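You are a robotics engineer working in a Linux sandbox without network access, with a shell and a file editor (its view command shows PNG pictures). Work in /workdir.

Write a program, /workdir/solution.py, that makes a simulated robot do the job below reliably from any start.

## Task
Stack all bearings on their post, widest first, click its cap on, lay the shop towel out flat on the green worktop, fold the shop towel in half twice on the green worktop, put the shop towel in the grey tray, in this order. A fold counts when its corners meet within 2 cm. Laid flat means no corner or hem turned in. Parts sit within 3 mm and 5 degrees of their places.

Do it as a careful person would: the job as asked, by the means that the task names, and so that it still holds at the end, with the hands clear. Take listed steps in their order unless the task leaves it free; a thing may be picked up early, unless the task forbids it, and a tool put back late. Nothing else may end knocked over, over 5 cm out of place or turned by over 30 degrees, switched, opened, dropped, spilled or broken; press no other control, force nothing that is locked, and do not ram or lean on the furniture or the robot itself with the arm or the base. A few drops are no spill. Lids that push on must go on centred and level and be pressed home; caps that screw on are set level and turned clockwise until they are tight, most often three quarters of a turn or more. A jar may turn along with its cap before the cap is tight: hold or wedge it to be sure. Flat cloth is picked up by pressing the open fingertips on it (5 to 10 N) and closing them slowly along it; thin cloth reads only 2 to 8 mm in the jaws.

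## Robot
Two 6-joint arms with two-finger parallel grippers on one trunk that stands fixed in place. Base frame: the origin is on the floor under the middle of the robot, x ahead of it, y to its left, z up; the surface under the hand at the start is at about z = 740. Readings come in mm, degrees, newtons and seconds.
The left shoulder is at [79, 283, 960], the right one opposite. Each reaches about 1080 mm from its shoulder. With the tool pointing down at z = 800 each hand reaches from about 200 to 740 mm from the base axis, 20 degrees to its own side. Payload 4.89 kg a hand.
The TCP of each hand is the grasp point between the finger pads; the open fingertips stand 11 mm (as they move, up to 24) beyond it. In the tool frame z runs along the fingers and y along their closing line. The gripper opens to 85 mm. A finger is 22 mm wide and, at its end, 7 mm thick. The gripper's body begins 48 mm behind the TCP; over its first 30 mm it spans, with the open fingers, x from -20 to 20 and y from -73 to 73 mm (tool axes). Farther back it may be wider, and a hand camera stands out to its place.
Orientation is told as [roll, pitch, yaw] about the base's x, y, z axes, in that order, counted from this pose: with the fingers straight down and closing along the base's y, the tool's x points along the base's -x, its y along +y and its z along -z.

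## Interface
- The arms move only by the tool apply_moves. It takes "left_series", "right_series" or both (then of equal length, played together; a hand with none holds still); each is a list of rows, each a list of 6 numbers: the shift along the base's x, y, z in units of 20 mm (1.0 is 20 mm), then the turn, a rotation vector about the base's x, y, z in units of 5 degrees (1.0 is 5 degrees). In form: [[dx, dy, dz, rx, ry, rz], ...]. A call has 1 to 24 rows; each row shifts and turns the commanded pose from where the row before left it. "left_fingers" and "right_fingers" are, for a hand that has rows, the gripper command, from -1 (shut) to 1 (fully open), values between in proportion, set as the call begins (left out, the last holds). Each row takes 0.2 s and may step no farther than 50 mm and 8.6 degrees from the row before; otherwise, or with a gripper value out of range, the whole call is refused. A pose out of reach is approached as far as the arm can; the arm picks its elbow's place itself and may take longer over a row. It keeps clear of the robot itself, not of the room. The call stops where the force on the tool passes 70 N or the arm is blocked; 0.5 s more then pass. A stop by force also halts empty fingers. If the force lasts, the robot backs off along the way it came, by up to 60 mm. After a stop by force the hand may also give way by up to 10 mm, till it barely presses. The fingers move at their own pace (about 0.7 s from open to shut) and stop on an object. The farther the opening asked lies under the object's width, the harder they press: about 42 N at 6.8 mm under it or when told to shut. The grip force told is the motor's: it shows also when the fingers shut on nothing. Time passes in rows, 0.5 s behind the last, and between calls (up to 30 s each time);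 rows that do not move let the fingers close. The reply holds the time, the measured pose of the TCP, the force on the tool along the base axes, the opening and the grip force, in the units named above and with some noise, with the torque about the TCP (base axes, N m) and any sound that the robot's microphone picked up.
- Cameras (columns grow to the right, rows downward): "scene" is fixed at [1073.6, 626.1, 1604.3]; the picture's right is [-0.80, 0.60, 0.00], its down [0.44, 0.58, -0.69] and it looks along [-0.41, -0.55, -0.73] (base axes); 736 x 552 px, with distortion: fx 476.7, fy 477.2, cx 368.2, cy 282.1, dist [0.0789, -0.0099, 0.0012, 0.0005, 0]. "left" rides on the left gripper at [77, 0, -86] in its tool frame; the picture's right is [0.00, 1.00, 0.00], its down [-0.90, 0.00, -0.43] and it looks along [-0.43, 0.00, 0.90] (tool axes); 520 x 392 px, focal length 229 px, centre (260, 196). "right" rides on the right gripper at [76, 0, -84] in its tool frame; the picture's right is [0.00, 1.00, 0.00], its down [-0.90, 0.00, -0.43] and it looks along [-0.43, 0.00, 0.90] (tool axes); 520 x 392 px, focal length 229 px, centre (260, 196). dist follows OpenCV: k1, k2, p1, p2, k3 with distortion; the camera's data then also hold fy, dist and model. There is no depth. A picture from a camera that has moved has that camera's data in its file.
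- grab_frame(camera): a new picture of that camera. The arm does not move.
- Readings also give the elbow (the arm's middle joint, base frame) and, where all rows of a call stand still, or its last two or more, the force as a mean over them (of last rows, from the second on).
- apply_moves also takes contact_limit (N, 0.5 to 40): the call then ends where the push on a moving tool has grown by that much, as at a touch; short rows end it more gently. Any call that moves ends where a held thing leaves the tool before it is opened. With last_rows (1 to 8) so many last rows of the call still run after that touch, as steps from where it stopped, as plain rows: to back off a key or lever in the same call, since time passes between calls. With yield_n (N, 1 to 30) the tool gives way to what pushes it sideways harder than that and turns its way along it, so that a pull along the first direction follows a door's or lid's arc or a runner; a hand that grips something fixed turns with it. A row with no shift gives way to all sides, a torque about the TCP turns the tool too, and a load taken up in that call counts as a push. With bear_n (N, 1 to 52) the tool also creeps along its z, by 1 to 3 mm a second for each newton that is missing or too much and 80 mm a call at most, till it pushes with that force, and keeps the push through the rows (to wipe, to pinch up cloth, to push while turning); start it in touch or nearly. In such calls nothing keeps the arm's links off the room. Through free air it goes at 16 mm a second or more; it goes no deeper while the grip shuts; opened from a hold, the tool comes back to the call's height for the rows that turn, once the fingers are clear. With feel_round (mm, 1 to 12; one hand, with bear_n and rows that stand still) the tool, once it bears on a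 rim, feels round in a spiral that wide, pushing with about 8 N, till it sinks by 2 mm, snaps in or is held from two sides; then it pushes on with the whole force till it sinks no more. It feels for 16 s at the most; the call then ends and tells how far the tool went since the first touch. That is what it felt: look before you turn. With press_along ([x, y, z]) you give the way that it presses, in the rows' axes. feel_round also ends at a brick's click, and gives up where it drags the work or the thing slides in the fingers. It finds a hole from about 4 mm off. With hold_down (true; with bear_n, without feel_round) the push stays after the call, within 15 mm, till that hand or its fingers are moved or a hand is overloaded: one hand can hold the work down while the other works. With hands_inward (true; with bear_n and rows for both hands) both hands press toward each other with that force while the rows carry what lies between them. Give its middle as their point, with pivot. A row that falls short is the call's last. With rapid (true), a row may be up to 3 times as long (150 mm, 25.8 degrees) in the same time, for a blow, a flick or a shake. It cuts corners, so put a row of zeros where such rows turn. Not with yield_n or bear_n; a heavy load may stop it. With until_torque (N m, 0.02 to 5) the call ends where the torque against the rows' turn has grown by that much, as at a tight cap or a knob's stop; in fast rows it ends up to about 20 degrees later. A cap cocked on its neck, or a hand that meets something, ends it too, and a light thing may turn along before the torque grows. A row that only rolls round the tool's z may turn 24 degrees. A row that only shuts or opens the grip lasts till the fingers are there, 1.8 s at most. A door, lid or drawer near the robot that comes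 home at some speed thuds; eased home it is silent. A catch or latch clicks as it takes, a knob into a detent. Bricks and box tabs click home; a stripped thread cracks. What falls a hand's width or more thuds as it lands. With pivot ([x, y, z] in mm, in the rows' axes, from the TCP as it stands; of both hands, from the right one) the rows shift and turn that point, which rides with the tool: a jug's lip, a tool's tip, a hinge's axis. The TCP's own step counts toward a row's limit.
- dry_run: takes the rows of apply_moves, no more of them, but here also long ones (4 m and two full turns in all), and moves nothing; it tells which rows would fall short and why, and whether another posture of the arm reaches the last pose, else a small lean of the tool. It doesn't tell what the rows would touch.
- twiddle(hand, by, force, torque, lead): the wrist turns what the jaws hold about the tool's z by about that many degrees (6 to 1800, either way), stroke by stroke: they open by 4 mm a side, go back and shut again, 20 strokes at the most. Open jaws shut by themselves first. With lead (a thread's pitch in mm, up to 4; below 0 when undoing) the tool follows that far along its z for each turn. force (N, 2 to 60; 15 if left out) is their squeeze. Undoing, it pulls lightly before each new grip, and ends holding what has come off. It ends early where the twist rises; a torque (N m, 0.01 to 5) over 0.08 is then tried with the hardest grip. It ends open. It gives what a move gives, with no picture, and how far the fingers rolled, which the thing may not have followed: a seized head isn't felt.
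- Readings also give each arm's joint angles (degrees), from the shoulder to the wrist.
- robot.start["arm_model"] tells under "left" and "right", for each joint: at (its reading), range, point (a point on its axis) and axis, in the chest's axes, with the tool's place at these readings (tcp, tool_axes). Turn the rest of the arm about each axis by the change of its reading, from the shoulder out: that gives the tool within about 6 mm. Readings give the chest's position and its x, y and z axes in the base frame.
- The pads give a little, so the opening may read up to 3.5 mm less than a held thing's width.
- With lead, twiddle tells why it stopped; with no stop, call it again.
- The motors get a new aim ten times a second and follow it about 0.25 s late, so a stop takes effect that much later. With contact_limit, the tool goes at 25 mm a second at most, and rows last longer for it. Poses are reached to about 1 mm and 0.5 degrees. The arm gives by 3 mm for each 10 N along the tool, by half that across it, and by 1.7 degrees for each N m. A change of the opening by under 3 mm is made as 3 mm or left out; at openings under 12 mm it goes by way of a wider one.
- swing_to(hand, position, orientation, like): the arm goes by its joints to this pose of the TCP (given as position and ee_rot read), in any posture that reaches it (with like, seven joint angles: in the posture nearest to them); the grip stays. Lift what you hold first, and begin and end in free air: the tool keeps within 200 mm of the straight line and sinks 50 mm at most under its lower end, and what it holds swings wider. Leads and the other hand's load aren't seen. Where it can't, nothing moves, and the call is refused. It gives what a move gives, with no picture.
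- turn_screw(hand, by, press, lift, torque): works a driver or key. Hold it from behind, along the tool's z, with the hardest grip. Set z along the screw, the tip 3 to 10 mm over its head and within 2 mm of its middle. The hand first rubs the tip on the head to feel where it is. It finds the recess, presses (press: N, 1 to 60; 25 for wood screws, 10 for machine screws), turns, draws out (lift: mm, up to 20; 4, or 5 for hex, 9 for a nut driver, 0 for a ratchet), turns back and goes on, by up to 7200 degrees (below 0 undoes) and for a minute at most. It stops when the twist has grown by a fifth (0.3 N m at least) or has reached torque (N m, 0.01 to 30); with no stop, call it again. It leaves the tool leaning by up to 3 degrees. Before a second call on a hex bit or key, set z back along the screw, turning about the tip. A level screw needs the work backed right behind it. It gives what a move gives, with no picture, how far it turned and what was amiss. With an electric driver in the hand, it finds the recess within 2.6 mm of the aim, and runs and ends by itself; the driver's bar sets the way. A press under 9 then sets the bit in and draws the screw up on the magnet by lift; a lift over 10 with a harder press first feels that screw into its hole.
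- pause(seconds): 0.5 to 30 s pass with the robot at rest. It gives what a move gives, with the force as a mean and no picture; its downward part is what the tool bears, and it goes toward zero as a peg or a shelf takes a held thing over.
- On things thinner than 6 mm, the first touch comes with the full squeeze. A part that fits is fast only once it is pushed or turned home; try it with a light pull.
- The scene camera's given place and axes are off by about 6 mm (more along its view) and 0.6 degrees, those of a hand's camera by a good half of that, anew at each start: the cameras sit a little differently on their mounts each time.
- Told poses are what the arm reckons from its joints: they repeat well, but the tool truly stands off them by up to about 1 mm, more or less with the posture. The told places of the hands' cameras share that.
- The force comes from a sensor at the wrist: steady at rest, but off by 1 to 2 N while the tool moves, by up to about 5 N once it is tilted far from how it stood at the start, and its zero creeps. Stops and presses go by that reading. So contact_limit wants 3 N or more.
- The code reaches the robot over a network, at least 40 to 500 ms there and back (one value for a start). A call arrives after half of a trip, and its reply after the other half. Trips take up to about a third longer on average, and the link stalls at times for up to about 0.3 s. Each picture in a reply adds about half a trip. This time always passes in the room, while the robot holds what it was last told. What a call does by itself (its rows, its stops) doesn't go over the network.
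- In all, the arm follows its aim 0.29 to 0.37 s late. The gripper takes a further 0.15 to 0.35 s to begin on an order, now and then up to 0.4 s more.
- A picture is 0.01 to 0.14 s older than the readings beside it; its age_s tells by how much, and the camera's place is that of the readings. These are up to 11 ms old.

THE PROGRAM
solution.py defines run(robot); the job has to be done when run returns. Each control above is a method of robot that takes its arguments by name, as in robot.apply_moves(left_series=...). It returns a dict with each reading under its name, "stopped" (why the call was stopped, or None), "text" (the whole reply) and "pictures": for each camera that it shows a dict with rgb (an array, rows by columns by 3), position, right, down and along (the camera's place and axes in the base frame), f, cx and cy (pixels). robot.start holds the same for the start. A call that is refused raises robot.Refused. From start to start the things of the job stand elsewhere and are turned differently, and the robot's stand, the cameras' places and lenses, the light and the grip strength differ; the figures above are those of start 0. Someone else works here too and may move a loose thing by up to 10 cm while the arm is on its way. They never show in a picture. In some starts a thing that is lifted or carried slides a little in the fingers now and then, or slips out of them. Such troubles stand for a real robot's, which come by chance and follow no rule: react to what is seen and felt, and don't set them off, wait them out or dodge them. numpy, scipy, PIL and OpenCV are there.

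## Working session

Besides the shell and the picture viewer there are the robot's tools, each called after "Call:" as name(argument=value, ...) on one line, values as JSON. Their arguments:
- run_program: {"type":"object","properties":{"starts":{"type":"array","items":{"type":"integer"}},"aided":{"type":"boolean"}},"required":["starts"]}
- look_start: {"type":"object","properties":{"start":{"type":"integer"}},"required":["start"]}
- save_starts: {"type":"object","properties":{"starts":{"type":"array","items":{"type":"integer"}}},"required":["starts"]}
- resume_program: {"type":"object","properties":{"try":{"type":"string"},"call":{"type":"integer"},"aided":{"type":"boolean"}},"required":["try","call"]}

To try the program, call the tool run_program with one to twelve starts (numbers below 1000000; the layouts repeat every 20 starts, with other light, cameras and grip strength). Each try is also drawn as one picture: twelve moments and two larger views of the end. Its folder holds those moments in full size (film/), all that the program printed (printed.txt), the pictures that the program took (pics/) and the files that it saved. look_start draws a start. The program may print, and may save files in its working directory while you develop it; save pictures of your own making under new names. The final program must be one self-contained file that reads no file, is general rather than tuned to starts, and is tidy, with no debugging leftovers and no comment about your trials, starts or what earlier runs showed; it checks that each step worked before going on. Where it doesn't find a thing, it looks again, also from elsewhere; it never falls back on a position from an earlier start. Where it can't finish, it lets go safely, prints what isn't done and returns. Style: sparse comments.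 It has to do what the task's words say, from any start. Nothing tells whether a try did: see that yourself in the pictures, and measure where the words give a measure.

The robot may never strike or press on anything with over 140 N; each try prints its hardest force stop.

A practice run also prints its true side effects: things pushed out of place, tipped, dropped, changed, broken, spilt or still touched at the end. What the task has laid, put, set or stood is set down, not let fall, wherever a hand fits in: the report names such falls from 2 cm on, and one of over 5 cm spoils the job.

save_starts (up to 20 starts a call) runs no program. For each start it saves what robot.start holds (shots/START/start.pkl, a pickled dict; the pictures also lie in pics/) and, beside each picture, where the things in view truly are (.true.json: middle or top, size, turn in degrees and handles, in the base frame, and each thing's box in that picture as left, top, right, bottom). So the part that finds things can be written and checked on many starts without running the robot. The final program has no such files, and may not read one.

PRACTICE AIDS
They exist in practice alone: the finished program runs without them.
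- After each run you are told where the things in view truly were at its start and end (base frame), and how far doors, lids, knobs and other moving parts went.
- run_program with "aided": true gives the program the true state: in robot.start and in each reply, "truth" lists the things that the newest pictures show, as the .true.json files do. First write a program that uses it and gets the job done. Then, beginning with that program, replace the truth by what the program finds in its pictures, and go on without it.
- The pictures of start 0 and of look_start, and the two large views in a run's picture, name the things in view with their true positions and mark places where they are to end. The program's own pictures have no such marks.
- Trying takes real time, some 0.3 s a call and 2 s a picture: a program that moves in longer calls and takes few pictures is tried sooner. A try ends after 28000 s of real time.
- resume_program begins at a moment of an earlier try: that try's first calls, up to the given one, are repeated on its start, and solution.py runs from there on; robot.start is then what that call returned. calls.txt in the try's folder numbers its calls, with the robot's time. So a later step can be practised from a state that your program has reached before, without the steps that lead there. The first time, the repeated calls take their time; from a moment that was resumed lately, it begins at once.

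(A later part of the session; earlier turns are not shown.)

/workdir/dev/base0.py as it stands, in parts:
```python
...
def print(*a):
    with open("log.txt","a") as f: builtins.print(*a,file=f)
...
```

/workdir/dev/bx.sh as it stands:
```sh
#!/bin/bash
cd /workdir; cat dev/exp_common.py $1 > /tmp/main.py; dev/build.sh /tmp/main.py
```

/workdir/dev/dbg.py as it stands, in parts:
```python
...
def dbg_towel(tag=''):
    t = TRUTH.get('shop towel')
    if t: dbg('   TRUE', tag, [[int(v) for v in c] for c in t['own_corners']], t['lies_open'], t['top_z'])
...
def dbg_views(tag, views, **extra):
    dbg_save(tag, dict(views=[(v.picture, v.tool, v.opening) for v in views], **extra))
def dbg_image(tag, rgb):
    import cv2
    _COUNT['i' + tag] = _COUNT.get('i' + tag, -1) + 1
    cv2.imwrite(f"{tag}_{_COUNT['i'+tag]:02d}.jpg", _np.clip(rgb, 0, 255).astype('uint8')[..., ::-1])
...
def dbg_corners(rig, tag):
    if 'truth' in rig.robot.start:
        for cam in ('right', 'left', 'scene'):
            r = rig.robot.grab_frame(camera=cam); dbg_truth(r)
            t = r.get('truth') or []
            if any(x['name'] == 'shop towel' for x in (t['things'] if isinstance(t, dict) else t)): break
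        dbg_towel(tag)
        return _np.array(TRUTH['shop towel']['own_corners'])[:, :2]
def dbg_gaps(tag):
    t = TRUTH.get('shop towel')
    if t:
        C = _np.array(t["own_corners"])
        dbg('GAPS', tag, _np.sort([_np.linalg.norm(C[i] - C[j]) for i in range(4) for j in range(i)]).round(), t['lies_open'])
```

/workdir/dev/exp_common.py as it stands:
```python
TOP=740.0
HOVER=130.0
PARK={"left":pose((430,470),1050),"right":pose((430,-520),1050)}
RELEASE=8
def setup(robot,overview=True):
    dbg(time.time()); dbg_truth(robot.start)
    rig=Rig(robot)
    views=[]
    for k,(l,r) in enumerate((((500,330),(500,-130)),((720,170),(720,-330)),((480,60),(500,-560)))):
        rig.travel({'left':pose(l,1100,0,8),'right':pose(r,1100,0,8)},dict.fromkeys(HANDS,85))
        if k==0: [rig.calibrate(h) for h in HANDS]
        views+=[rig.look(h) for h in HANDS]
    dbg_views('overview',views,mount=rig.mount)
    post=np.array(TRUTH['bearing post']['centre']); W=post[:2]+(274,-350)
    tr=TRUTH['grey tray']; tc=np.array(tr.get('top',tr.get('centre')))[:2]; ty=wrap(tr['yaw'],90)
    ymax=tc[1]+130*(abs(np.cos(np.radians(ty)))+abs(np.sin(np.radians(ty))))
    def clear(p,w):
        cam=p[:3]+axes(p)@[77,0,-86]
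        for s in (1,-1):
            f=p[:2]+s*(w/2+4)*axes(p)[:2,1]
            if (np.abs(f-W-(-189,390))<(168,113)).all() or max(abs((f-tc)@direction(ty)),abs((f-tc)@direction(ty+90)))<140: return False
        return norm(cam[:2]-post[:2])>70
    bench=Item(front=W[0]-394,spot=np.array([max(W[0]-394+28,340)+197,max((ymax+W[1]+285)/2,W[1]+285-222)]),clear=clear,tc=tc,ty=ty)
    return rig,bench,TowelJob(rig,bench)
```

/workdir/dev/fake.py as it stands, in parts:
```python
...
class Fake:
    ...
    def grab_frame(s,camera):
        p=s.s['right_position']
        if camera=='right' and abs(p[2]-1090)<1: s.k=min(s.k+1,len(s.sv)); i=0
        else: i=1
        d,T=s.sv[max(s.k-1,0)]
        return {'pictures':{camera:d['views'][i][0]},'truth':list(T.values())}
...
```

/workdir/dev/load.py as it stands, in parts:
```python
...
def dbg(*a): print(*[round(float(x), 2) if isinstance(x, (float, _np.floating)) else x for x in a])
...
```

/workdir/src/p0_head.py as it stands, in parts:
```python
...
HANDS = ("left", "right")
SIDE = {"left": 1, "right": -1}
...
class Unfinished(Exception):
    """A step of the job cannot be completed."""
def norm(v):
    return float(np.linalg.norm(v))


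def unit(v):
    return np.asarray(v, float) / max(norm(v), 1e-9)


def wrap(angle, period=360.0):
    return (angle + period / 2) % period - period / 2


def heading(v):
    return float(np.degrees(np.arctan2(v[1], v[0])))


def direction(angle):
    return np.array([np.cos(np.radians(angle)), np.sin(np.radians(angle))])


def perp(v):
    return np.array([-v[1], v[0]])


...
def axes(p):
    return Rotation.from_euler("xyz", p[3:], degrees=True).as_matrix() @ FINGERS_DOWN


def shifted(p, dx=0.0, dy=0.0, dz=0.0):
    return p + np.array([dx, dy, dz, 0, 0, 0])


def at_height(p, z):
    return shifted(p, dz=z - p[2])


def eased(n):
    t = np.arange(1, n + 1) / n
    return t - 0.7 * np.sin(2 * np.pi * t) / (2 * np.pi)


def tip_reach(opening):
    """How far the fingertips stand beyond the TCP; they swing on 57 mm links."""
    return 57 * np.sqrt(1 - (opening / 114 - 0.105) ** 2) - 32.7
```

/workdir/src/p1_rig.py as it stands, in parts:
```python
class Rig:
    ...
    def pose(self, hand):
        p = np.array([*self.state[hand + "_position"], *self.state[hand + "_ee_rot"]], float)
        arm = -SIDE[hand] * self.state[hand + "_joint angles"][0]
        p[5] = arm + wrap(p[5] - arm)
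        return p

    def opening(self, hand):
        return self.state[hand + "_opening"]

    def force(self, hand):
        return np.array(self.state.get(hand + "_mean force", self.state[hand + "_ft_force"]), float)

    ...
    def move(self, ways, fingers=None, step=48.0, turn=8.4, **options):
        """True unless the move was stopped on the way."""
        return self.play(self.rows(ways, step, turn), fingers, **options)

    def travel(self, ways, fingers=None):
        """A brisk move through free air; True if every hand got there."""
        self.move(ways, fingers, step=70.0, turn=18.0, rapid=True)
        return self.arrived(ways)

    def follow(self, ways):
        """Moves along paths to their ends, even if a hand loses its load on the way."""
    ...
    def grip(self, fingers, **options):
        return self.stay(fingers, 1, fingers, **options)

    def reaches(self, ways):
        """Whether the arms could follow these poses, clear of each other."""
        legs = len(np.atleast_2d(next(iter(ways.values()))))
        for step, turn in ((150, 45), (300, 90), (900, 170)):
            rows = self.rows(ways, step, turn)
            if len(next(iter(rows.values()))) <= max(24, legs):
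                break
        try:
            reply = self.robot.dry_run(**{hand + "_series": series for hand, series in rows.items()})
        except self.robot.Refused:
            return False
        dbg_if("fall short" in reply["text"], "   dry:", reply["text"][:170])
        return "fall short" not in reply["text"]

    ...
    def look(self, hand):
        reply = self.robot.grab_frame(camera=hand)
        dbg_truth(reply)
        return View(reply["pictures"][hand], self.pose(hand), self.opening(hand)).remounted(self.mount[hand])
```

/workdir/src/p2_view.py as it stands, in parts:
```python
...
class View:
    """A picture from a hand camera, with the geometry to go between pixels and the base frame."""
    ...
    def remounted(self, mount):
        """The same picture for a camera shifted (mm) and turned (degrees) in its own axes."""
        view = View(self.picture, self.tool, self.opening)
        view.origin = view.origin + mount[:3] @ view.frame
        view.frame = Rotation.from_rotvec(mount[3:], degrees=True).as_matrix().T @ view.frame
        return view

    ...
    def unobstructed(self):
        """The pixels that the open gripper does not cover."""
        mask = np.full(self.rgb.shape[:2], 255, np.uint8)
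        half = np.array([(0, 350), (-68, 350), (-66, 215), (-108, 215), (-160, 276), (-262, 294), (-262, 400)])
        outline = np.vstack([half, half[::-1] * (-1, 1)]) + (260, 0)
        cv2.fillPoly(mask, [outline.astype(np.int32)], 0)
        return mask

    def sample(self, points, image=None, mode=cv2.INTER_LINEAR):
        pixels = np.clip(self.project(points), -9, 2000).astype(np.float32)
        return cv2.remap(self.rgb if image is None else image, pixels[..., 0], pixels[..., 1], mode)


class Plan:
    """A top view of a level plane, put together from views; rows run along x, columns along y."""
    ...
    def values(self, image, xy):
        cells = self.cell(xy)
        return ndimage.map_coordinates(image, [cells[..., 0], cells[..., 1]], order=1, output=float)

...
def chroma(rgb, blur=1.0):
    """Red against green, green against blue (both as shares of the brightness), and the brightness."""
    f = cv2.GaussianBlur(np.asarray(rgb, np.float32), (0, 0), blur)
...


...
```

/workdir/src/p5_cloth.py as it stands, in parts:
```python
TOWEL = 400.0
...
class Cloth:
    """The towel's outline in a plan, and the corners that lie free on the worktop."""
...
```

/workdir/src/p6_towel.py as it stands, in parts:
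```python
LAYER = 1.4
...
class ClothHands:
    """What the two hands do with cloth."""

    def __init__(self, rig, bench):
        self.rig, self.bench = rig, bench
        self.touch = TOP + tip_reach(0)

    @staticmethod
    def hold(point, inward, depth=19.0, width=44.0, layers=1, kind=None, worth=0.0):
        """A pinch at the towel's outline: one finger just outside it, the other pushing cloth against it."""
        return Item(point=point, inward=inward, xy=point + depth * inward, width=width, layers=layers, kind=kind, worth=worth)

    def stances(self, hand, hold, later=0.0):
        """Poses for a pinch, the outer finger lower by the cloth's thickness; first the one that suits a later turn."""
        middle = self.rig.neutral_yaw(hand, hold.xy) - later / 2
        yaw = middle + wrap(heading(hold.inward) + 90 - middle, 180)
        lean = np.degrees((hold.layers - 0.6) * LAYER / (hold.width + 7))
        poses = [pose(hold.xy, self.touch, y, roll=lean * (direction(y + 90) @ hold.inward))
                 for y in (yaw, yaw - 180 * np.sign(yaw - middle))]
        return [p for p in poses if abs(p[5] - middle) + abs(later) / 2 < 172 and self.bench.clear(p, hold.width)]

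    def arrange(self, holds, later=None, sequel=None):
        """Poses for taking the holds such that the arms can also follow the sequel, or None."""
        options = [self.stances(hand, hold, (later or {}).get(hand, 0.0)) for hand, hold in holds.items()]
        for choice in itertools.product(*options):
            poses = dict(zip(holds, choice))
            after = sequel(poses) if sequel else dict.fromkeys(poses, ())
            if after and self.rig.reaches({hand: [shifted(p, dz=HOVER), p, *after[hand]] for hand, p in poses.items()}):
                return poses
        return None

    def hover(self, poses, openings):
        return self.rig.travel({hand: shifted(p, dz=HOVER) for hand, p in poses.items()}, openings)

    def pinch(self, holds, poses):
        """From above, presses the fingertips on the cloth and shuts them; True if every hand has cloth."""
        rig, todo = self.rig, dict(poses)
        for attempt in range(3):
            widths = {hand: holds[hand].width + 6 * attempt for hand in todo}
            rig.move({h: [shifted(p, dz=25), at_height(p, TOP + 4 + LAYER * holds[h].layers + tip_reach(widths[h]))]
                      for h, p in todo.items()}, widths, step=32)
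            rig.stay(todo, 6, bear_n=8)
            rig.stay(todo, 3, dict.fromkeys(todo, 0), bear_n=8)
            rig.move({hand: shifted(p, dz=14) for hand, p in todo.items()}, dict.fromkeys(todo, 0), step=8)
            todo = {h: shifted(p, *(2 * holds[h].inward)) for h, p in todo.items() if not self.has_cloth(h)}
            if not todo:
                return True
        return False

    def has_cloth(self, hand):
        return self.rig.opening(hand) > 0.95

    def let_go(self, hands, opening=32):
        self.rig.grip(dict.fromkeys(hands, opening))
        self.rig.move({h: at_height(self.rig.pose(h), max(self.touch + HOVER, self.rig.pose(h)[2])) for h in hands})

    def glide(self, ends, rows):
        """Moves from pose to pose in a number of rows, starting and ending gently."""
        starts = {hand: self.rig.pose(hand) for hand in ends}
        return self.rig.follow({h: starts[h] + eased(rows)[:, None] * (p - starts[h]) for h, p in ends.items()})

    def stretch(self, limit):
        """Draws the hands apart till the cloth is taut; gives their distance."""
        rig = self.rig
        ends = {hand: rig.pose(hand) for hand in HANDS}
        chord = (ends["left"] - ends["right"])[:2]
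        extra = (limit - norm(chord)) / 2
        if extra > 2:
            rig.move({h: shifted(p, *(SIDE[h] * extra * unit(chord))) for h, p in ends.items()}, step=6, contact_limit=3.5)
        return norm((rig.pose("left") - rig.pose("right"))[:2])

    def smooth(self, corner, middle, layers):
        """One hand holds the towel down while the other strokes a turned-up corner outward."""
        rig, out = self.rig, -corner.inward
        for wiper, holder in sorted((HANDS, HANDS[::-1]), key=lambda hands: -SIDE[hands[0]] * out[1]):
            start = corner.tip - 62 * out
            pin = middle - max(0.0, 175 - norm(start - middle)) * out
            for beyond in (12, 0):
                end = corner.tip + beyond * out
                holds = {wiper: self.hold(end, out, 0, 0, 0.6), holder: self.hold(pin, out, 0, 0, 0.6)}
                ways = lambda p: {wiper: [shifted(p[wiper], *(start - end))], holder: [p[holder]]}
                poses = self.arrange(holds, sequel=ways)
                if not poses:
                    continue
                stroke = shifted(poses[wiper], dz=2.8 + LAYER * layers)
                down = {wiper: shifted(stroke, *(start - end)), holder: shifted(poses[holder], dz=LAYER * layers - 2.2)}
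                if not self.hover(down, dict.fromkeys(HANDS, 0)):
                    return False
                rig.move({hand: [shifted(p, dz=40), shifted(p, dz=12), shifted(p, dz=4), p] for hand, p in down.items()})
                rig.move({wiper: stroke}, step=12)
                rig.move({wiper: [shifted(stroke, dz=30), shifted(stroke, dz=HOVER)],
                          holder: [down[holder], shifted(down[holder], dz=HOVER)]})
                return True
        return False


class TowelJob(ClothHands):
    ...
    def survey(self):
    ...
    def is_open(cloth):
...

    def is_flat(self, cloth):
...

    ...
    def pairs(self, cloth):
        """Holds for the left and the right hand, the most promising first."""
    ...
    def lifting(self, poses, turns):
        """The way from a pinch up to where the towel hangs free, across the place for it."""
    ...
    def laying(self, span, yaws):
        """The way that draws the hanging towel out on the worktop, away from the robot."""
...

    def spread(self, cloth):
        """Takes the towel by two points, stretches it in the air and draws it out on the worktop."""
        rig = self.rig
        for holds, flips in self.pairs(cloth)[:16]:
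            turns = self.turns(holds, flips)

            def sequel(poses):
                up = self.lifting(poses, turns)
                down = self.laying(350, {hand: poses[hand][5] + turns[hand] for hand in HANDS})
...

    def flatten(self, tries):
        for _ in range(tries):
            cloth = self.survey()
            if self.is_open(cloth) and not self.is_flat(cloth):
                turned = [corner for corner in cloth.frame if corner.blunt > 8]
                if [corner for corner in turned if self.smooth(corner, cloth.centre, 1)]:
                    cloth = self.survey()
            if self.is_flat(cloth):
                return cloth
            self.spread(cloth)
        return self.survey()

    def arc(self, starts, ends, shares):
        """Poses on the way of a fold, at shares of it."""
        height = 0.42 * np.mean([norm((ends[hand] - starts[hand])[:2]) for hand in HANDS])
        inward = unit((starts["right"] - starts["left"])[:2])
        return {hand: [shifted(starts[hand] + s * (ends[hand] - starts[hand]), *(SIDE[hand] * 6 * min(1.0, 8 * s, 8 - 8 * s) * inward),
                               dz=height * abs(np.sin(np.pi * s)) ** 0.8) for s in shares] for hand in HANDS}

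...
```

View /workdir/pics/m.png

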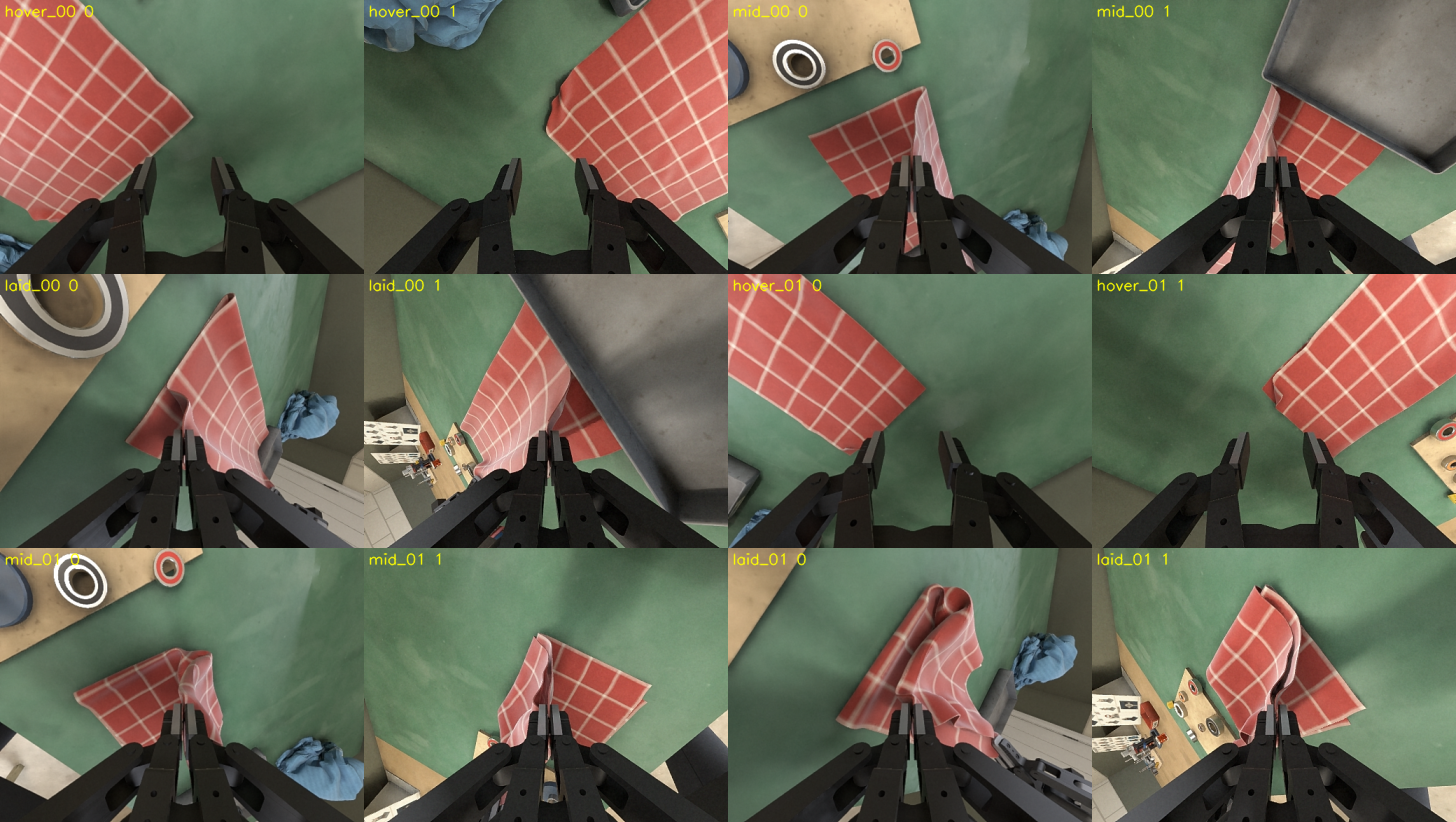

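```bash
cd /workdir; cp src/p6_towel.py dev/old2_p6.py; python - <<'E'
import re
p='src/p0_head.py'; s=open(p).read()
s=s.rstrip()+'''


def tips(p, opening=0.0):
    return p[:3] + tip_reach(opening) * axes(p)[:, 2]


def by_tips(xy, z, yaw, pitch=0.0, roll=0.0):
    """The pose that brings the shut fingertips to a point."""
    p = pose(xy, z, yaw, pitch, roll)
    return shifted(p, *(-tip_reach(0) * axes(p)[:, 2]))


def backed(p, distance):
    return shifted(p, *(-distance * axes(p)[:, 2]))


def turned(v, angle):
    return v[0] * direction(angle) + v[1] * direction(angle + 90)

'''
open(p,'w').write(s+'\n')

p='src/p1_rig.py'; s=open(p).read()
s='''# Balls that wrap a hand above its fingers: middles in the tool frame, and radii.
HAND_BALLS = np.array([(0, 0, -15, 22), (0, 48, -62, 27), (0, -48, -62, 27), (0, 0, -110, 48), (0, 0, -170, 50),
                       (0, 0, -230, 55), (50, 0, -110, 25), (77, 0, -92, 27)], float)


def balls(p):
    return p[:3] + HAND_BALLS[:, :3] @ axes(p).T


def hands_apart(left, right):
    gaps = np.linalg.norm(balls(left)[:, None] - balls(right), axis=-1) - HAND_BALLS[:, 3:] - HAND_BALLS[:, 3]
    return gaps.min() > 6


'''+s
s=s.replace('''        legs = len(np.atleast_2d(next(iter(ways.values()))))
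''','''        legs = len(np.atleast_2d(next(iter(ways.values()))))
        left, right = (np.vstack([self.pose(hand), ways.get(hand, [self.pose(hand)] * legs)]) for hand in HANDS)
        for k, t in itertools.product(range(legs), (0.25, 0.5, 0.75, 1.0)):
            if not hands_apart(left[k] + t * (left[k + 1] - left[k]), right[k] + t * (right[k + 1] - right[k])):
                dbg("   hands meet", k, t)
                return False
''')
open(p,'w').write(s)

p='src/p5_cloth.py'; s=open(p).read()
s=s.rstrip()+'''


def hem_offsets(view, corner, z):
    """How far out the two hems of a corner lie in a view, against where they are expected; None where unseen."""
    red = chroma(view.rgb, 0.7)[0]
    offsets = []
    for along, inward in (corner.hems, corner.hems[::-1]):
        normal = -unit(inward - along * (along @ inward))
        out = np.arange(40, -40, -0.5)
        xy = corner.tip + np.arange(30, 95, 3.0)[:, None, None] * along + out[:, None] * normal
        points = np.dstack([xy, np.full(xy.shape[:2], z)])
        seen, profile = view.sample(points, view.unobstructed()) > 250, view.sample(points, red)
        found = []
        for row, valid in zip(profile, seen):
            green, cloth = (row < -0.03) & valid, (row > 0.085) & valid
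            starts = [k for k in np.flatnonzero(green[:-1] & ~green[1:]) if green[max(k - 4, 0):k].all() and cloth[k:k + 24].sum() > 6]
            if starts:
                found.append(out[starts[-1]] - 0.6)
        offsets.append((normal, np.median(found) if len(found) > 5 else None))
    return offsets


def corner_shift(view, corner, z):
    """How far a corner has moved, as far as the view shows it."""
    return sum((offset * normal for normal, offset in hem_offsets(view, corner, z) if offset is not None), np.zeros(2))

'''
open(p,'w').write(s+'\n')

p='src/p6_towel.py'; s=open(p).read()
s=s.replace('''            pin = middle - max(0.0, 175 - norm(start - middle)) * out
''','''            pin = middle - max(0.0, 150 - norm(start - middle)) * out
''')
s=s.replace('''                holds = {wiper: self.hold(end, out, 0, 0, 0.6), holder: self.hold(pin, out, 0, 0, 0.6)}
''','''                holds = {wiper: self.hold(end, out, 0, 0, 0.6), holder: self.hold(pin, perp(out), 0, 0, 0.6)}
''')
a=s.index('    def spread(self, cloth):'); b=s.index('    def flatten(')
s=s[:a]+'''    def choose(self, cloth):
        """Holds and poses for spreading the towel; one hand alone if the other cannot get at it."""
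        for holds, flips in self.pairs(cloth)[:16]:
            turns = self.turns(holds, flips)

            def sequel(poses):
                up = self.lifting(poses, turns)
                down = self.laying(350, {hand: poses[hand][5] + turns[hand] for hand in HANDS})
                return {hand: [up[hand][5], up[hand][-1], down[hand][0], down[hand][-1]] for hand in HANDS}

            poses = self.arrange(holds, turns, sequel)
            if poses:
                dbg("spread", [(h.xy.round(), h.kind, round(h.worth, 2)) for h in holds.values()], turns, flips)
                return holds, poses, turns
        corners, others = self.holds(cloth)
        for hold, hand in itertools.product(sorted(corners + others, key=lambda h: -h.worth)[:8], HANDS[::-1]):
            poses = self.arrange({hand: hold})
            if poses:
                dbg("spread alone", hand, hold.xy.round())
                return {hand: hold}, poses, {hand: -poses[hand][5]}
        raise Unfinished("the towel is out of reach")

    def spread(self, cloth):
        """Takes the towel by two points, stretches it in the air and draws it out on the worktop."""
        rig = self.rig
        holds, poses, turns = self.choose(cloth)
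        self.placed = []
        if not self.hover(poses, {hand: hold.width for hand, hold in holds.items()}):
            return
        self.pinch(holds, poses)
        if any(map(self.has_cloth, holds)):
            if len(holds) == 2:
                rig.follow(self.lifting(poses, turns))
            else:
                self.glide({hand: shifted(p, dz=TOWEL) for hand, p in poses.items()}, 10)
        if len(holds) == 2 and all(map(self.has_cloth, holds)):
            self.stretch(1.4 * TOWEL)
        holding = [hand for hand in holds if self.has_cloth(hand)]
        span = norm((rig.pose("left") - rig.pose("right"))[:2]) - 8 if len(holding) == 2 else 0.0
        dbg("   taut", span, holding)
        if len(holding) == 1:
            rig.travel({hand: PARK[hand] for hand in HANDS if hand not in holding})
        if holding:
            path = self.laying(span, {hand: poses[hand][5] + turns[hand] for hand in holding})
            self.glide({hand: way[0] for hand, way in path.items()}, 7)
            rig.follow({hand: way[:1] * 2 + way for hand, way in path.items()})
            self.placed = [(rig.pose(hand)[:2] + (12, 12 * SIDE[hand]), holds[hand].kind) for hand in holding
                           if holds[hand].kind is not None and self.has_cloth(hand)]
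        self.let_go(holds)

'''+s[b:]
a=s.index('    def arc(self, starts')
s=s[:a]+'''    @staticmethod
    def arc(start, end, shares, hand):
        """Poses on the way of a fold: up and over, then low and flat, so that the top layer comes down taut."""
        a, b = tips(start), tips(end)
        way = []
        for s in shares:
            rise = norm(b - a) * np.interp(s, *PATH)
            point = a + s * (b - a) + (0, -SIDE[hand] * 5 * min(1.0, 8 * s, 8 - 8 * s), rise)
            way.append(by_tips(point, point[2], np.interp(s, (0.05, 0.8), (start[5], end[5])),
                               roll=np.interp(s, (0.5, 0.97), (start[3], end[3]))))
        return way

    def fold(self, cloth, layers):
        """Carries the two far corners onto the near ones, turning them over."""
        rig = self.rig
        movers = {"left": cloth.frame[2], "right": cloth.frame[3]}
        targets = {"left": cloth.frame[1], "right": cloth.frame[0]}
        holds = {hand: self.hold(c.tip + min(c.blunt, 8) / 2 * c.inward, c.inward, 18, layers=layers) for hand, c in movers.items()}
        turns = {hand: wrap(heading(-targets[hand].inward) - heading(movers[hand].inward)) for hand in HANDS}

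        def arcs(starts, shares):
            ways = {}
            for hand, start in starts.items():
                yaw, inward = start[5] + turns[hand], targets[hand].inward
                end = by_tips(targets[hand].tip + FLAP * inward, TOP + LANDING + layers * LAYER, yaw,
                              roll=TILT * (direction(yaw + 90) @ inward))
                ways[hand] = self.arc(start, end, shares, hand)
            return ways

        def sequel(poses):
            return all(SIDE[hand] * axes(p)[1, 0] > 0 for hand, p in poses.items()) and arcs(poses, (0.35, 0.8, 1.0))

        poses = self.arrange(holds, turns, sequel)
        if not poses:
            return False
        self.hover(poses, {hand: holds[hand].width for hand in HANDS})
        views = {hand: rig.look(hand) for hand in HANDS}
        dbg_views("hover", views.values(), mount=rig.mount)
        before = dbg_corners(rig, "before")
        for hand in HANDS:
            shift = corner_shift(views[hand], movers[hand], TOP + layers * LAYER)
            dbg("   mover", hand, movers[hand].tip, shift, movers[hand].blunt)
            poses[hand] = shifted(poses[hand], *shift)
        if not self.pinch(holds, poses):
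            self.let_go(HANDS, 50)
            return True
        starts = {hand: rig.pose(hand) for hand in HANDS}
        dbg_corners(rig, "pinched")
        dbg("   tips", *[tips(p) for p in starts.values()], *[rig.opening(h) for h in HANDS], rig.force("left"))
        for shares in (0.8 * eased(18), 0.8 + 0.16 * eased(4), (0.98, 1.0)):
            rig.follow(arcs(starts, shares))
            views = {hand: rig.look(hand) for hand in HANDS}
            dbg_views("mid", views.values(), mount=rig.mount)
            mid = dbg_corners(rig, "mid")
            for hand in HANDS:
                shift = corner_shift(views[hand], targets[hand], TOP + layers * LAYER)
                targets[hand] = Item(**{**vars(targets[hand]), "tip": targets[hand].tip + shift})
                dbg("   target", hand, targets[hand].tip, shift, 'tips', tips(rig.pose(hand)), rig.force(hand))
        rig.grip(dict.fromkeys(HANDS, 14))
        away = {hand: backed(rig.pose(hand), 35) for hand in HANDS}
        rig.move(away, step=12)
        rig.move({hand: pose(p, TOP + HOVER, p[5]) for hand, p in away.items()})
        return True

    def slide(self, cloth, goal, angle, layers):
        """Presses the towel with both hands and slides it, turning, till its middle is at the goal."""
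        rig, low = self.rig, TOP + tip_reach(30) + layers * LAYER - 1.5
        lever = np.array([55.0 * np.sign(angle), 90.0]) @ cloth.box.axes

        def poses(shares, z):
            return {hand: [pose(cloth.box.centre + t * (goal - cloth.box.centre) + SIDE[hand] * turned(lever, t * angle), z,
                                heading(lever) + t * angle - 90 - 90 * SIDE[hand]) for t in shares] for hand in HANDS}

        ways = {hand: poses([0], low + HOVER)[hand] + poses((0, 0.5, 1), low)[hand] for hand in HANDS}
        if not rig.reaches(ways) or not rig.travel(poses([0], low + HOVER), dict.fromkeys(HANDS, 30)):
            return False
        rig.move({hand: [at_height(way[1], low + dz) for dz in (40, 10, 0)] for hand, way in ways.items()}, step=24)
        rig.follow(poses(eased(18), low))
        rig.move({hand: [shifted(rig.pose(hand), dz=dz) for dz in (20, HOVER)] for hand in HANDS})
        return True

'''
open(p,'w').write(s+'\n')
E
sed -i 's/spot=np.array(\[max(W\[0\]-394+28,340)+197/spot=np.array([max(W[0]-394+28,425)+197/; s/^RELEASE=8/RELEASE=14;TILT=30;LANDING=16;FLAP=25;PATH=((0,.1,.3,.4,.55,1),(0,.09,.26,.28,.22,0))/' dev/exp_common.py
cat > dev/m12.py <<'E'
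def xtray(job, cloth, k=0):
    rig, bench = job.rig, job.bench
    tc, ty = bench.tc, bench.ty
    c = cloth.frame[k]
    tip = c.tip + c.inward * ((cloth.edge - c.tip) @ c.inward).min()
    h = job.hold(tip, c.inward, 32, 70, 5.5); L = 255; way = ty - 135; reach = 110
    d = direction(way); turn = wrap(way - heading(-h.inward))
    def seq(P):
        p = P['right']; yaw = p[5] + turn
        return {'right': [shifted(p, *(L * 0.5 * h.inward), dz=L + 50), pose(tc - 190 * d, job.touch + L + 50, yaw), pose(tc - 190 * d, job.touch + L, yaw), pose(tc - 110 * d, job.touch + L - 50, yaw), pose(tc + reach * d, job.touch + 20, yaw)]}
    P = job.arrange({'right': h}, {'right': turn}, seq)
    dbg_corners(rig, 'stack'); dbg('   tip', tip, c.tip)
    if P and job.hover(P, {'right': h.width}) and job.pinch({'right': h}, P):
        dbg_corners(rig, 'pinched'); dbg('   tips', tips(rig.pose('right')), rig.opening('right'))
        w = seq(P)['right']
        job.glide({'right': w[0]}, 10); dbg_corners(rig, 'carry'); dbg('   tips', tips(rig.pose('right')), rig.opening('right')); dbg_image('hang', rig.robot.grab_frame(camera='scene')['pictures']['scene']['rgb'])
        job.glide({'right': w[1]}, 12); job.glide({'right': w[2]}, 4)
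        rig.follow({'right': [*np.linspace(w[2], w[3], 4), *(w[3] + eased(14)[:, None] * (w[4] - w[3]))]}); dbg_corners(rig, 'in tray')
        job.let_go(['right'], 30)
        rig.travel({'right': pose(tc + (30, 0), 1000, 0, 15)}, {'right': 85}); v = rig.look('right'); dbg_views('tray', [v], mount=rig.mount); dbg_towel('tray'); dbg_gaps('tray')
        dbg_image('cloth', Plan([v], tc - 200, tc + 200, 750).rgb)
    else: dbg('no transfer')
def run(robot):
    global TILT, LANDING, PATH
    rig, bench, job = setup(robot)
    key = int(robot.start['left_position'][0]) % 3
    TILT, LANDING = ((30, 16), (35, 12), (20, 20))[key]
    dbg('VARIANT', TILT, LANDING)
    cloth = job.flatten(5)
    dbg('FLAT', job.is_flat(cloth))
    if not job.is_open(cloth): return
    if not job.fold(cloth, 1): dbg('no fold 1'); return
    cloth = job.survey(); dbg_gaps('fold1')
    job.slide(cloth, bench.spot + (0, 50), 90 - heading(cloth.box.axes[0]), 2)
    cloth = job.survey(); dbg_gaps('turned')
    if not job.fold(cloth, 2): dbg('no fold 2'); return
    cloth = job.survey(); dbg_gaps('fold2')
    xtray(job, cloth)
    dbg(time.time())
E
python - <<'E'
p='/workdir/dev/exp_common.py'; s=open(p).read()
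s=s.replace("(168,113)).all() or max(abs((f-tc)@direction(ty)),abs((f-tc)@direction(ty+90)))<140","(164,109)).all() or max(abs((f-tc)@direction(ty)),abs((f-tc)@direction(ty+90)))<136")
open(p,'w').write(s)
E
bash dev/bx.sh dev/m12.py; python dev/fake.py 9 runs/011_start9/survey_0{0,3,4}.pkl runs/012_start9/survey_0{2,3}.pkl 2>&1 | tail -5; grep -v " mv " /tmp/fake/log.txt | cut -c1-150 | tail -32
cat > /tmp/t.py <<'E'
exec(open('/workdir/dev/load.py').read())
for sv,md in (('survey_00','mid_00'),('survey_00','laid_00'),('survey_02','mid_01'),('survey_02','laid_01')):
    d,T=pickle.load(open(f'/workdir/runs/012_start9/{sv}.pkl','rb'))
    vs=[View(*v).remounted(d['mount']['right']) for v in d['views']]
    c=Cloth(Plan(vs,(230,-500),(950,200),742))
    m,T2=pickle.load(open(f'/workdir/runs/012_start9/{md}.pkl','rb'))
    for v,h,k in zip(m['views'],HANDS,(1,0)):
        print(md,h,c.frame[k].tip,corner_shift(View(*v).remounted(m['mount'][h]),c.frame[k],742),[o for n,o in hem_offsets(View(*v).remounted(m['mount'][h]),c.frame[k],742)])
    print((np.array(T2['shop towel']['own_corners'])-T['shop towel']['own_corners']).tolist())
E
cat dev/load.py; python /tmp/t.py
```

```text
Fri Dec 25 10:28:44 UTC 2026
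survey 34.0 0.47 [202. 389. 191. 399.] [ 2.  24.5  2.2  3. ] [(array([ 754., -150.]), np.float64(0.74), 1)]
GAPS fold1 [ 34.  47. 314. 342. 355. 384.] 0.47
   TRUE survey [[339, -208, 741], [328, -181, 741], [721, -211, 741], [703, -184, 758]] 0.51 758.0
survey 40.0 0.5 [207. 395. 196. 402.] [13.   0.   0.6  9. ] [(array([740., -15.]), np.float64(0.7), 0), (array([339.,   1.]), np.float64(0.54), 0)]
GAPS turned [ 29.  37. 365. 375. 382. 394.] 0.51
   TRUE before [[339, -208, 741], [328, -181, 741], [721, -211, 741], [703, -184, 758]] 0.51 758.0
   mover left [738.6 -17.2] [2.  1.3] 0.6
   mover right [ 730.8 -213.2] [ 1.6 -1.5] 8.97
   TRUE pinched [[339, -208, 741], [328, -181, 741], [721, -211, 741], [703, -184, 758]] 0.51 758.0
   tips [726.4 -28.7 754. ] [ 717.1 -197.7  754. ] 2 2 [0. 0. 0.]
   TRUE mid [[339, -208, 741], [328, -181, 741], [721, -211, 741], [703, -184, 758]] 0.51 758.0
   target left [344.   -0.2] [0. 0.] tips [433.6 -26.  790.4] [0. 0. 0.]
   target right [ 329.2 -207. ] [0. 0.] tips [ 421.4 -186.5  790.8] [0. 0. 0.]
   TRUE mid [[339, -208, 741], [328, -181, 741], [721, -211, 741], [703, -184, 758]] 0.51 758.0
   target left [344.   -0.2] [0. 0.] tips [375.1 -21.  761.9] [0. 0. 0.]
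   target right [ 329.2 -207. ] [0. 0.] tips [ 362.3 -188.7  762. ] [0. 0. 0.]
   TRUE mid [[339, -208, 741], [328, -181, 741], [721, -211, 741], [703, -184, 758]] 0.51 758.0
   target left [344.   -0.2] [0. 0.] tips [360.4 -19.1 754.8] [0. 0. 0.]
   target right [ 329.2 -207. ] [0. 0.] tips [ 347.5 -190.   754.8] [0. 0. 0.]
   TRUE survey [[353, -209, 741], [341, -181, 742], [363, -186, 754], [346, -186, 741]] 0.26 787.0
survey 54.0 0.26 [210. 182. 202. 219.] [21.3  3.  10.7 12.5] []
GAPS fold2 [ 7. 21. 24. 26. 28. 30.] 0.26
   TRUE stack [[353, -209, 741], [341, -181, 742], [363, -186, 754], [346, -186, 741]] 0.26 787.0
   tip [ 343.1 -193.4] [ 326.7 -206.8]
   TRUE pinched [[353, -209, 741], [341, -181, 742], [363, -186, 754], [346, -186, 741]] 0.26 787.0
   tips [ 369.4 -171.8  754.1] 2
   TRUE carry [[353, -209, 741], [341, -181, 742], [363, -186, 754], [346, -186, 741]] 0.26 787.0
   tips [ 468.   -90.9 1045.1] 2
   TRUE in tray [[353, -209, 741], [341, -181, 742], [363, -186, 754], [346, -186, 741]] 0.26 787.0
   TRUE tray [[353, -209, 741], [341, -181, 742], [363, -186, 754], [346, -186, 741]] 0.26 787.0
GAPS tray [ 7. 21. 24. 26. 28. 30.] 0.26
1798194526.32
import glob,sys,os,re
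sys.path.insert(0,'/workdir/dev')
from mont import mont
exec(open('/workdir/dev/dbg.py').read())
def dbg(*a): print(*[round(float(x), 2) if isinstance(x, (float, _np.floating)) else x for x in a])
exec(''.join(open(f).read() for f in sorted(glob.glob('/workdir/src/p*.py'))))
mid_00 left [378.2  15.7] [25.1 -0. ] [np.float64(-0.6), np.float64(-25.1)]
mid_00 right [ 384.8 -378.1] [7.1 0.3] [None, np.float64(-7.1)]
[[-248.0, -22.0, 167.0], [29.0, 3.0, 0.0], [7.0, 4.0, 0.0], [-220.0, -19.0, 149.0]]
laid_00 left [378.2  15.7] [24.4 -0.5] [np.float64(-1.1), np.float64(-24.35)]
laid_00 right [ 384.8 -378.1] [9.6 0.3] [None, np.float64(-9.6)]
[[-340.0, -15.0, 47.0], [29.0, 3.0, 0.0], [7.0, 4.0, 0.0], [-302.0, -17.0, 70.0]]
mid_01 left [341.7  -0.7] [11.3 -4.3] [np.float64(-3.6), np.float64(-11.6)]
mid_01 right [ 327.2 -209.6] [12.1 -0.1] [np.float64(-0.8500000000000001), np.float64(-12.1)]
[[14.0, -1.0, 0.0], [13.0, 0.0, 0.0], [-245.0, 18.0, 154.0], [-232.0, -7.0, 147.0]]
laid_01 left [341.7  -0.7] [11.7 -5.4] [np.float64(-4.6), np.float64(-12.1)]
laid_01 right [ 327.2 -209.6] [-0.   0.6] [np.float64(-0.6), None]
[[14.0, -1.0, 0.0], [13.0, 0.0, 0.0], [-307.0, 25.0, 93.0], [-297.0, -5.0, 83.0]]
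```

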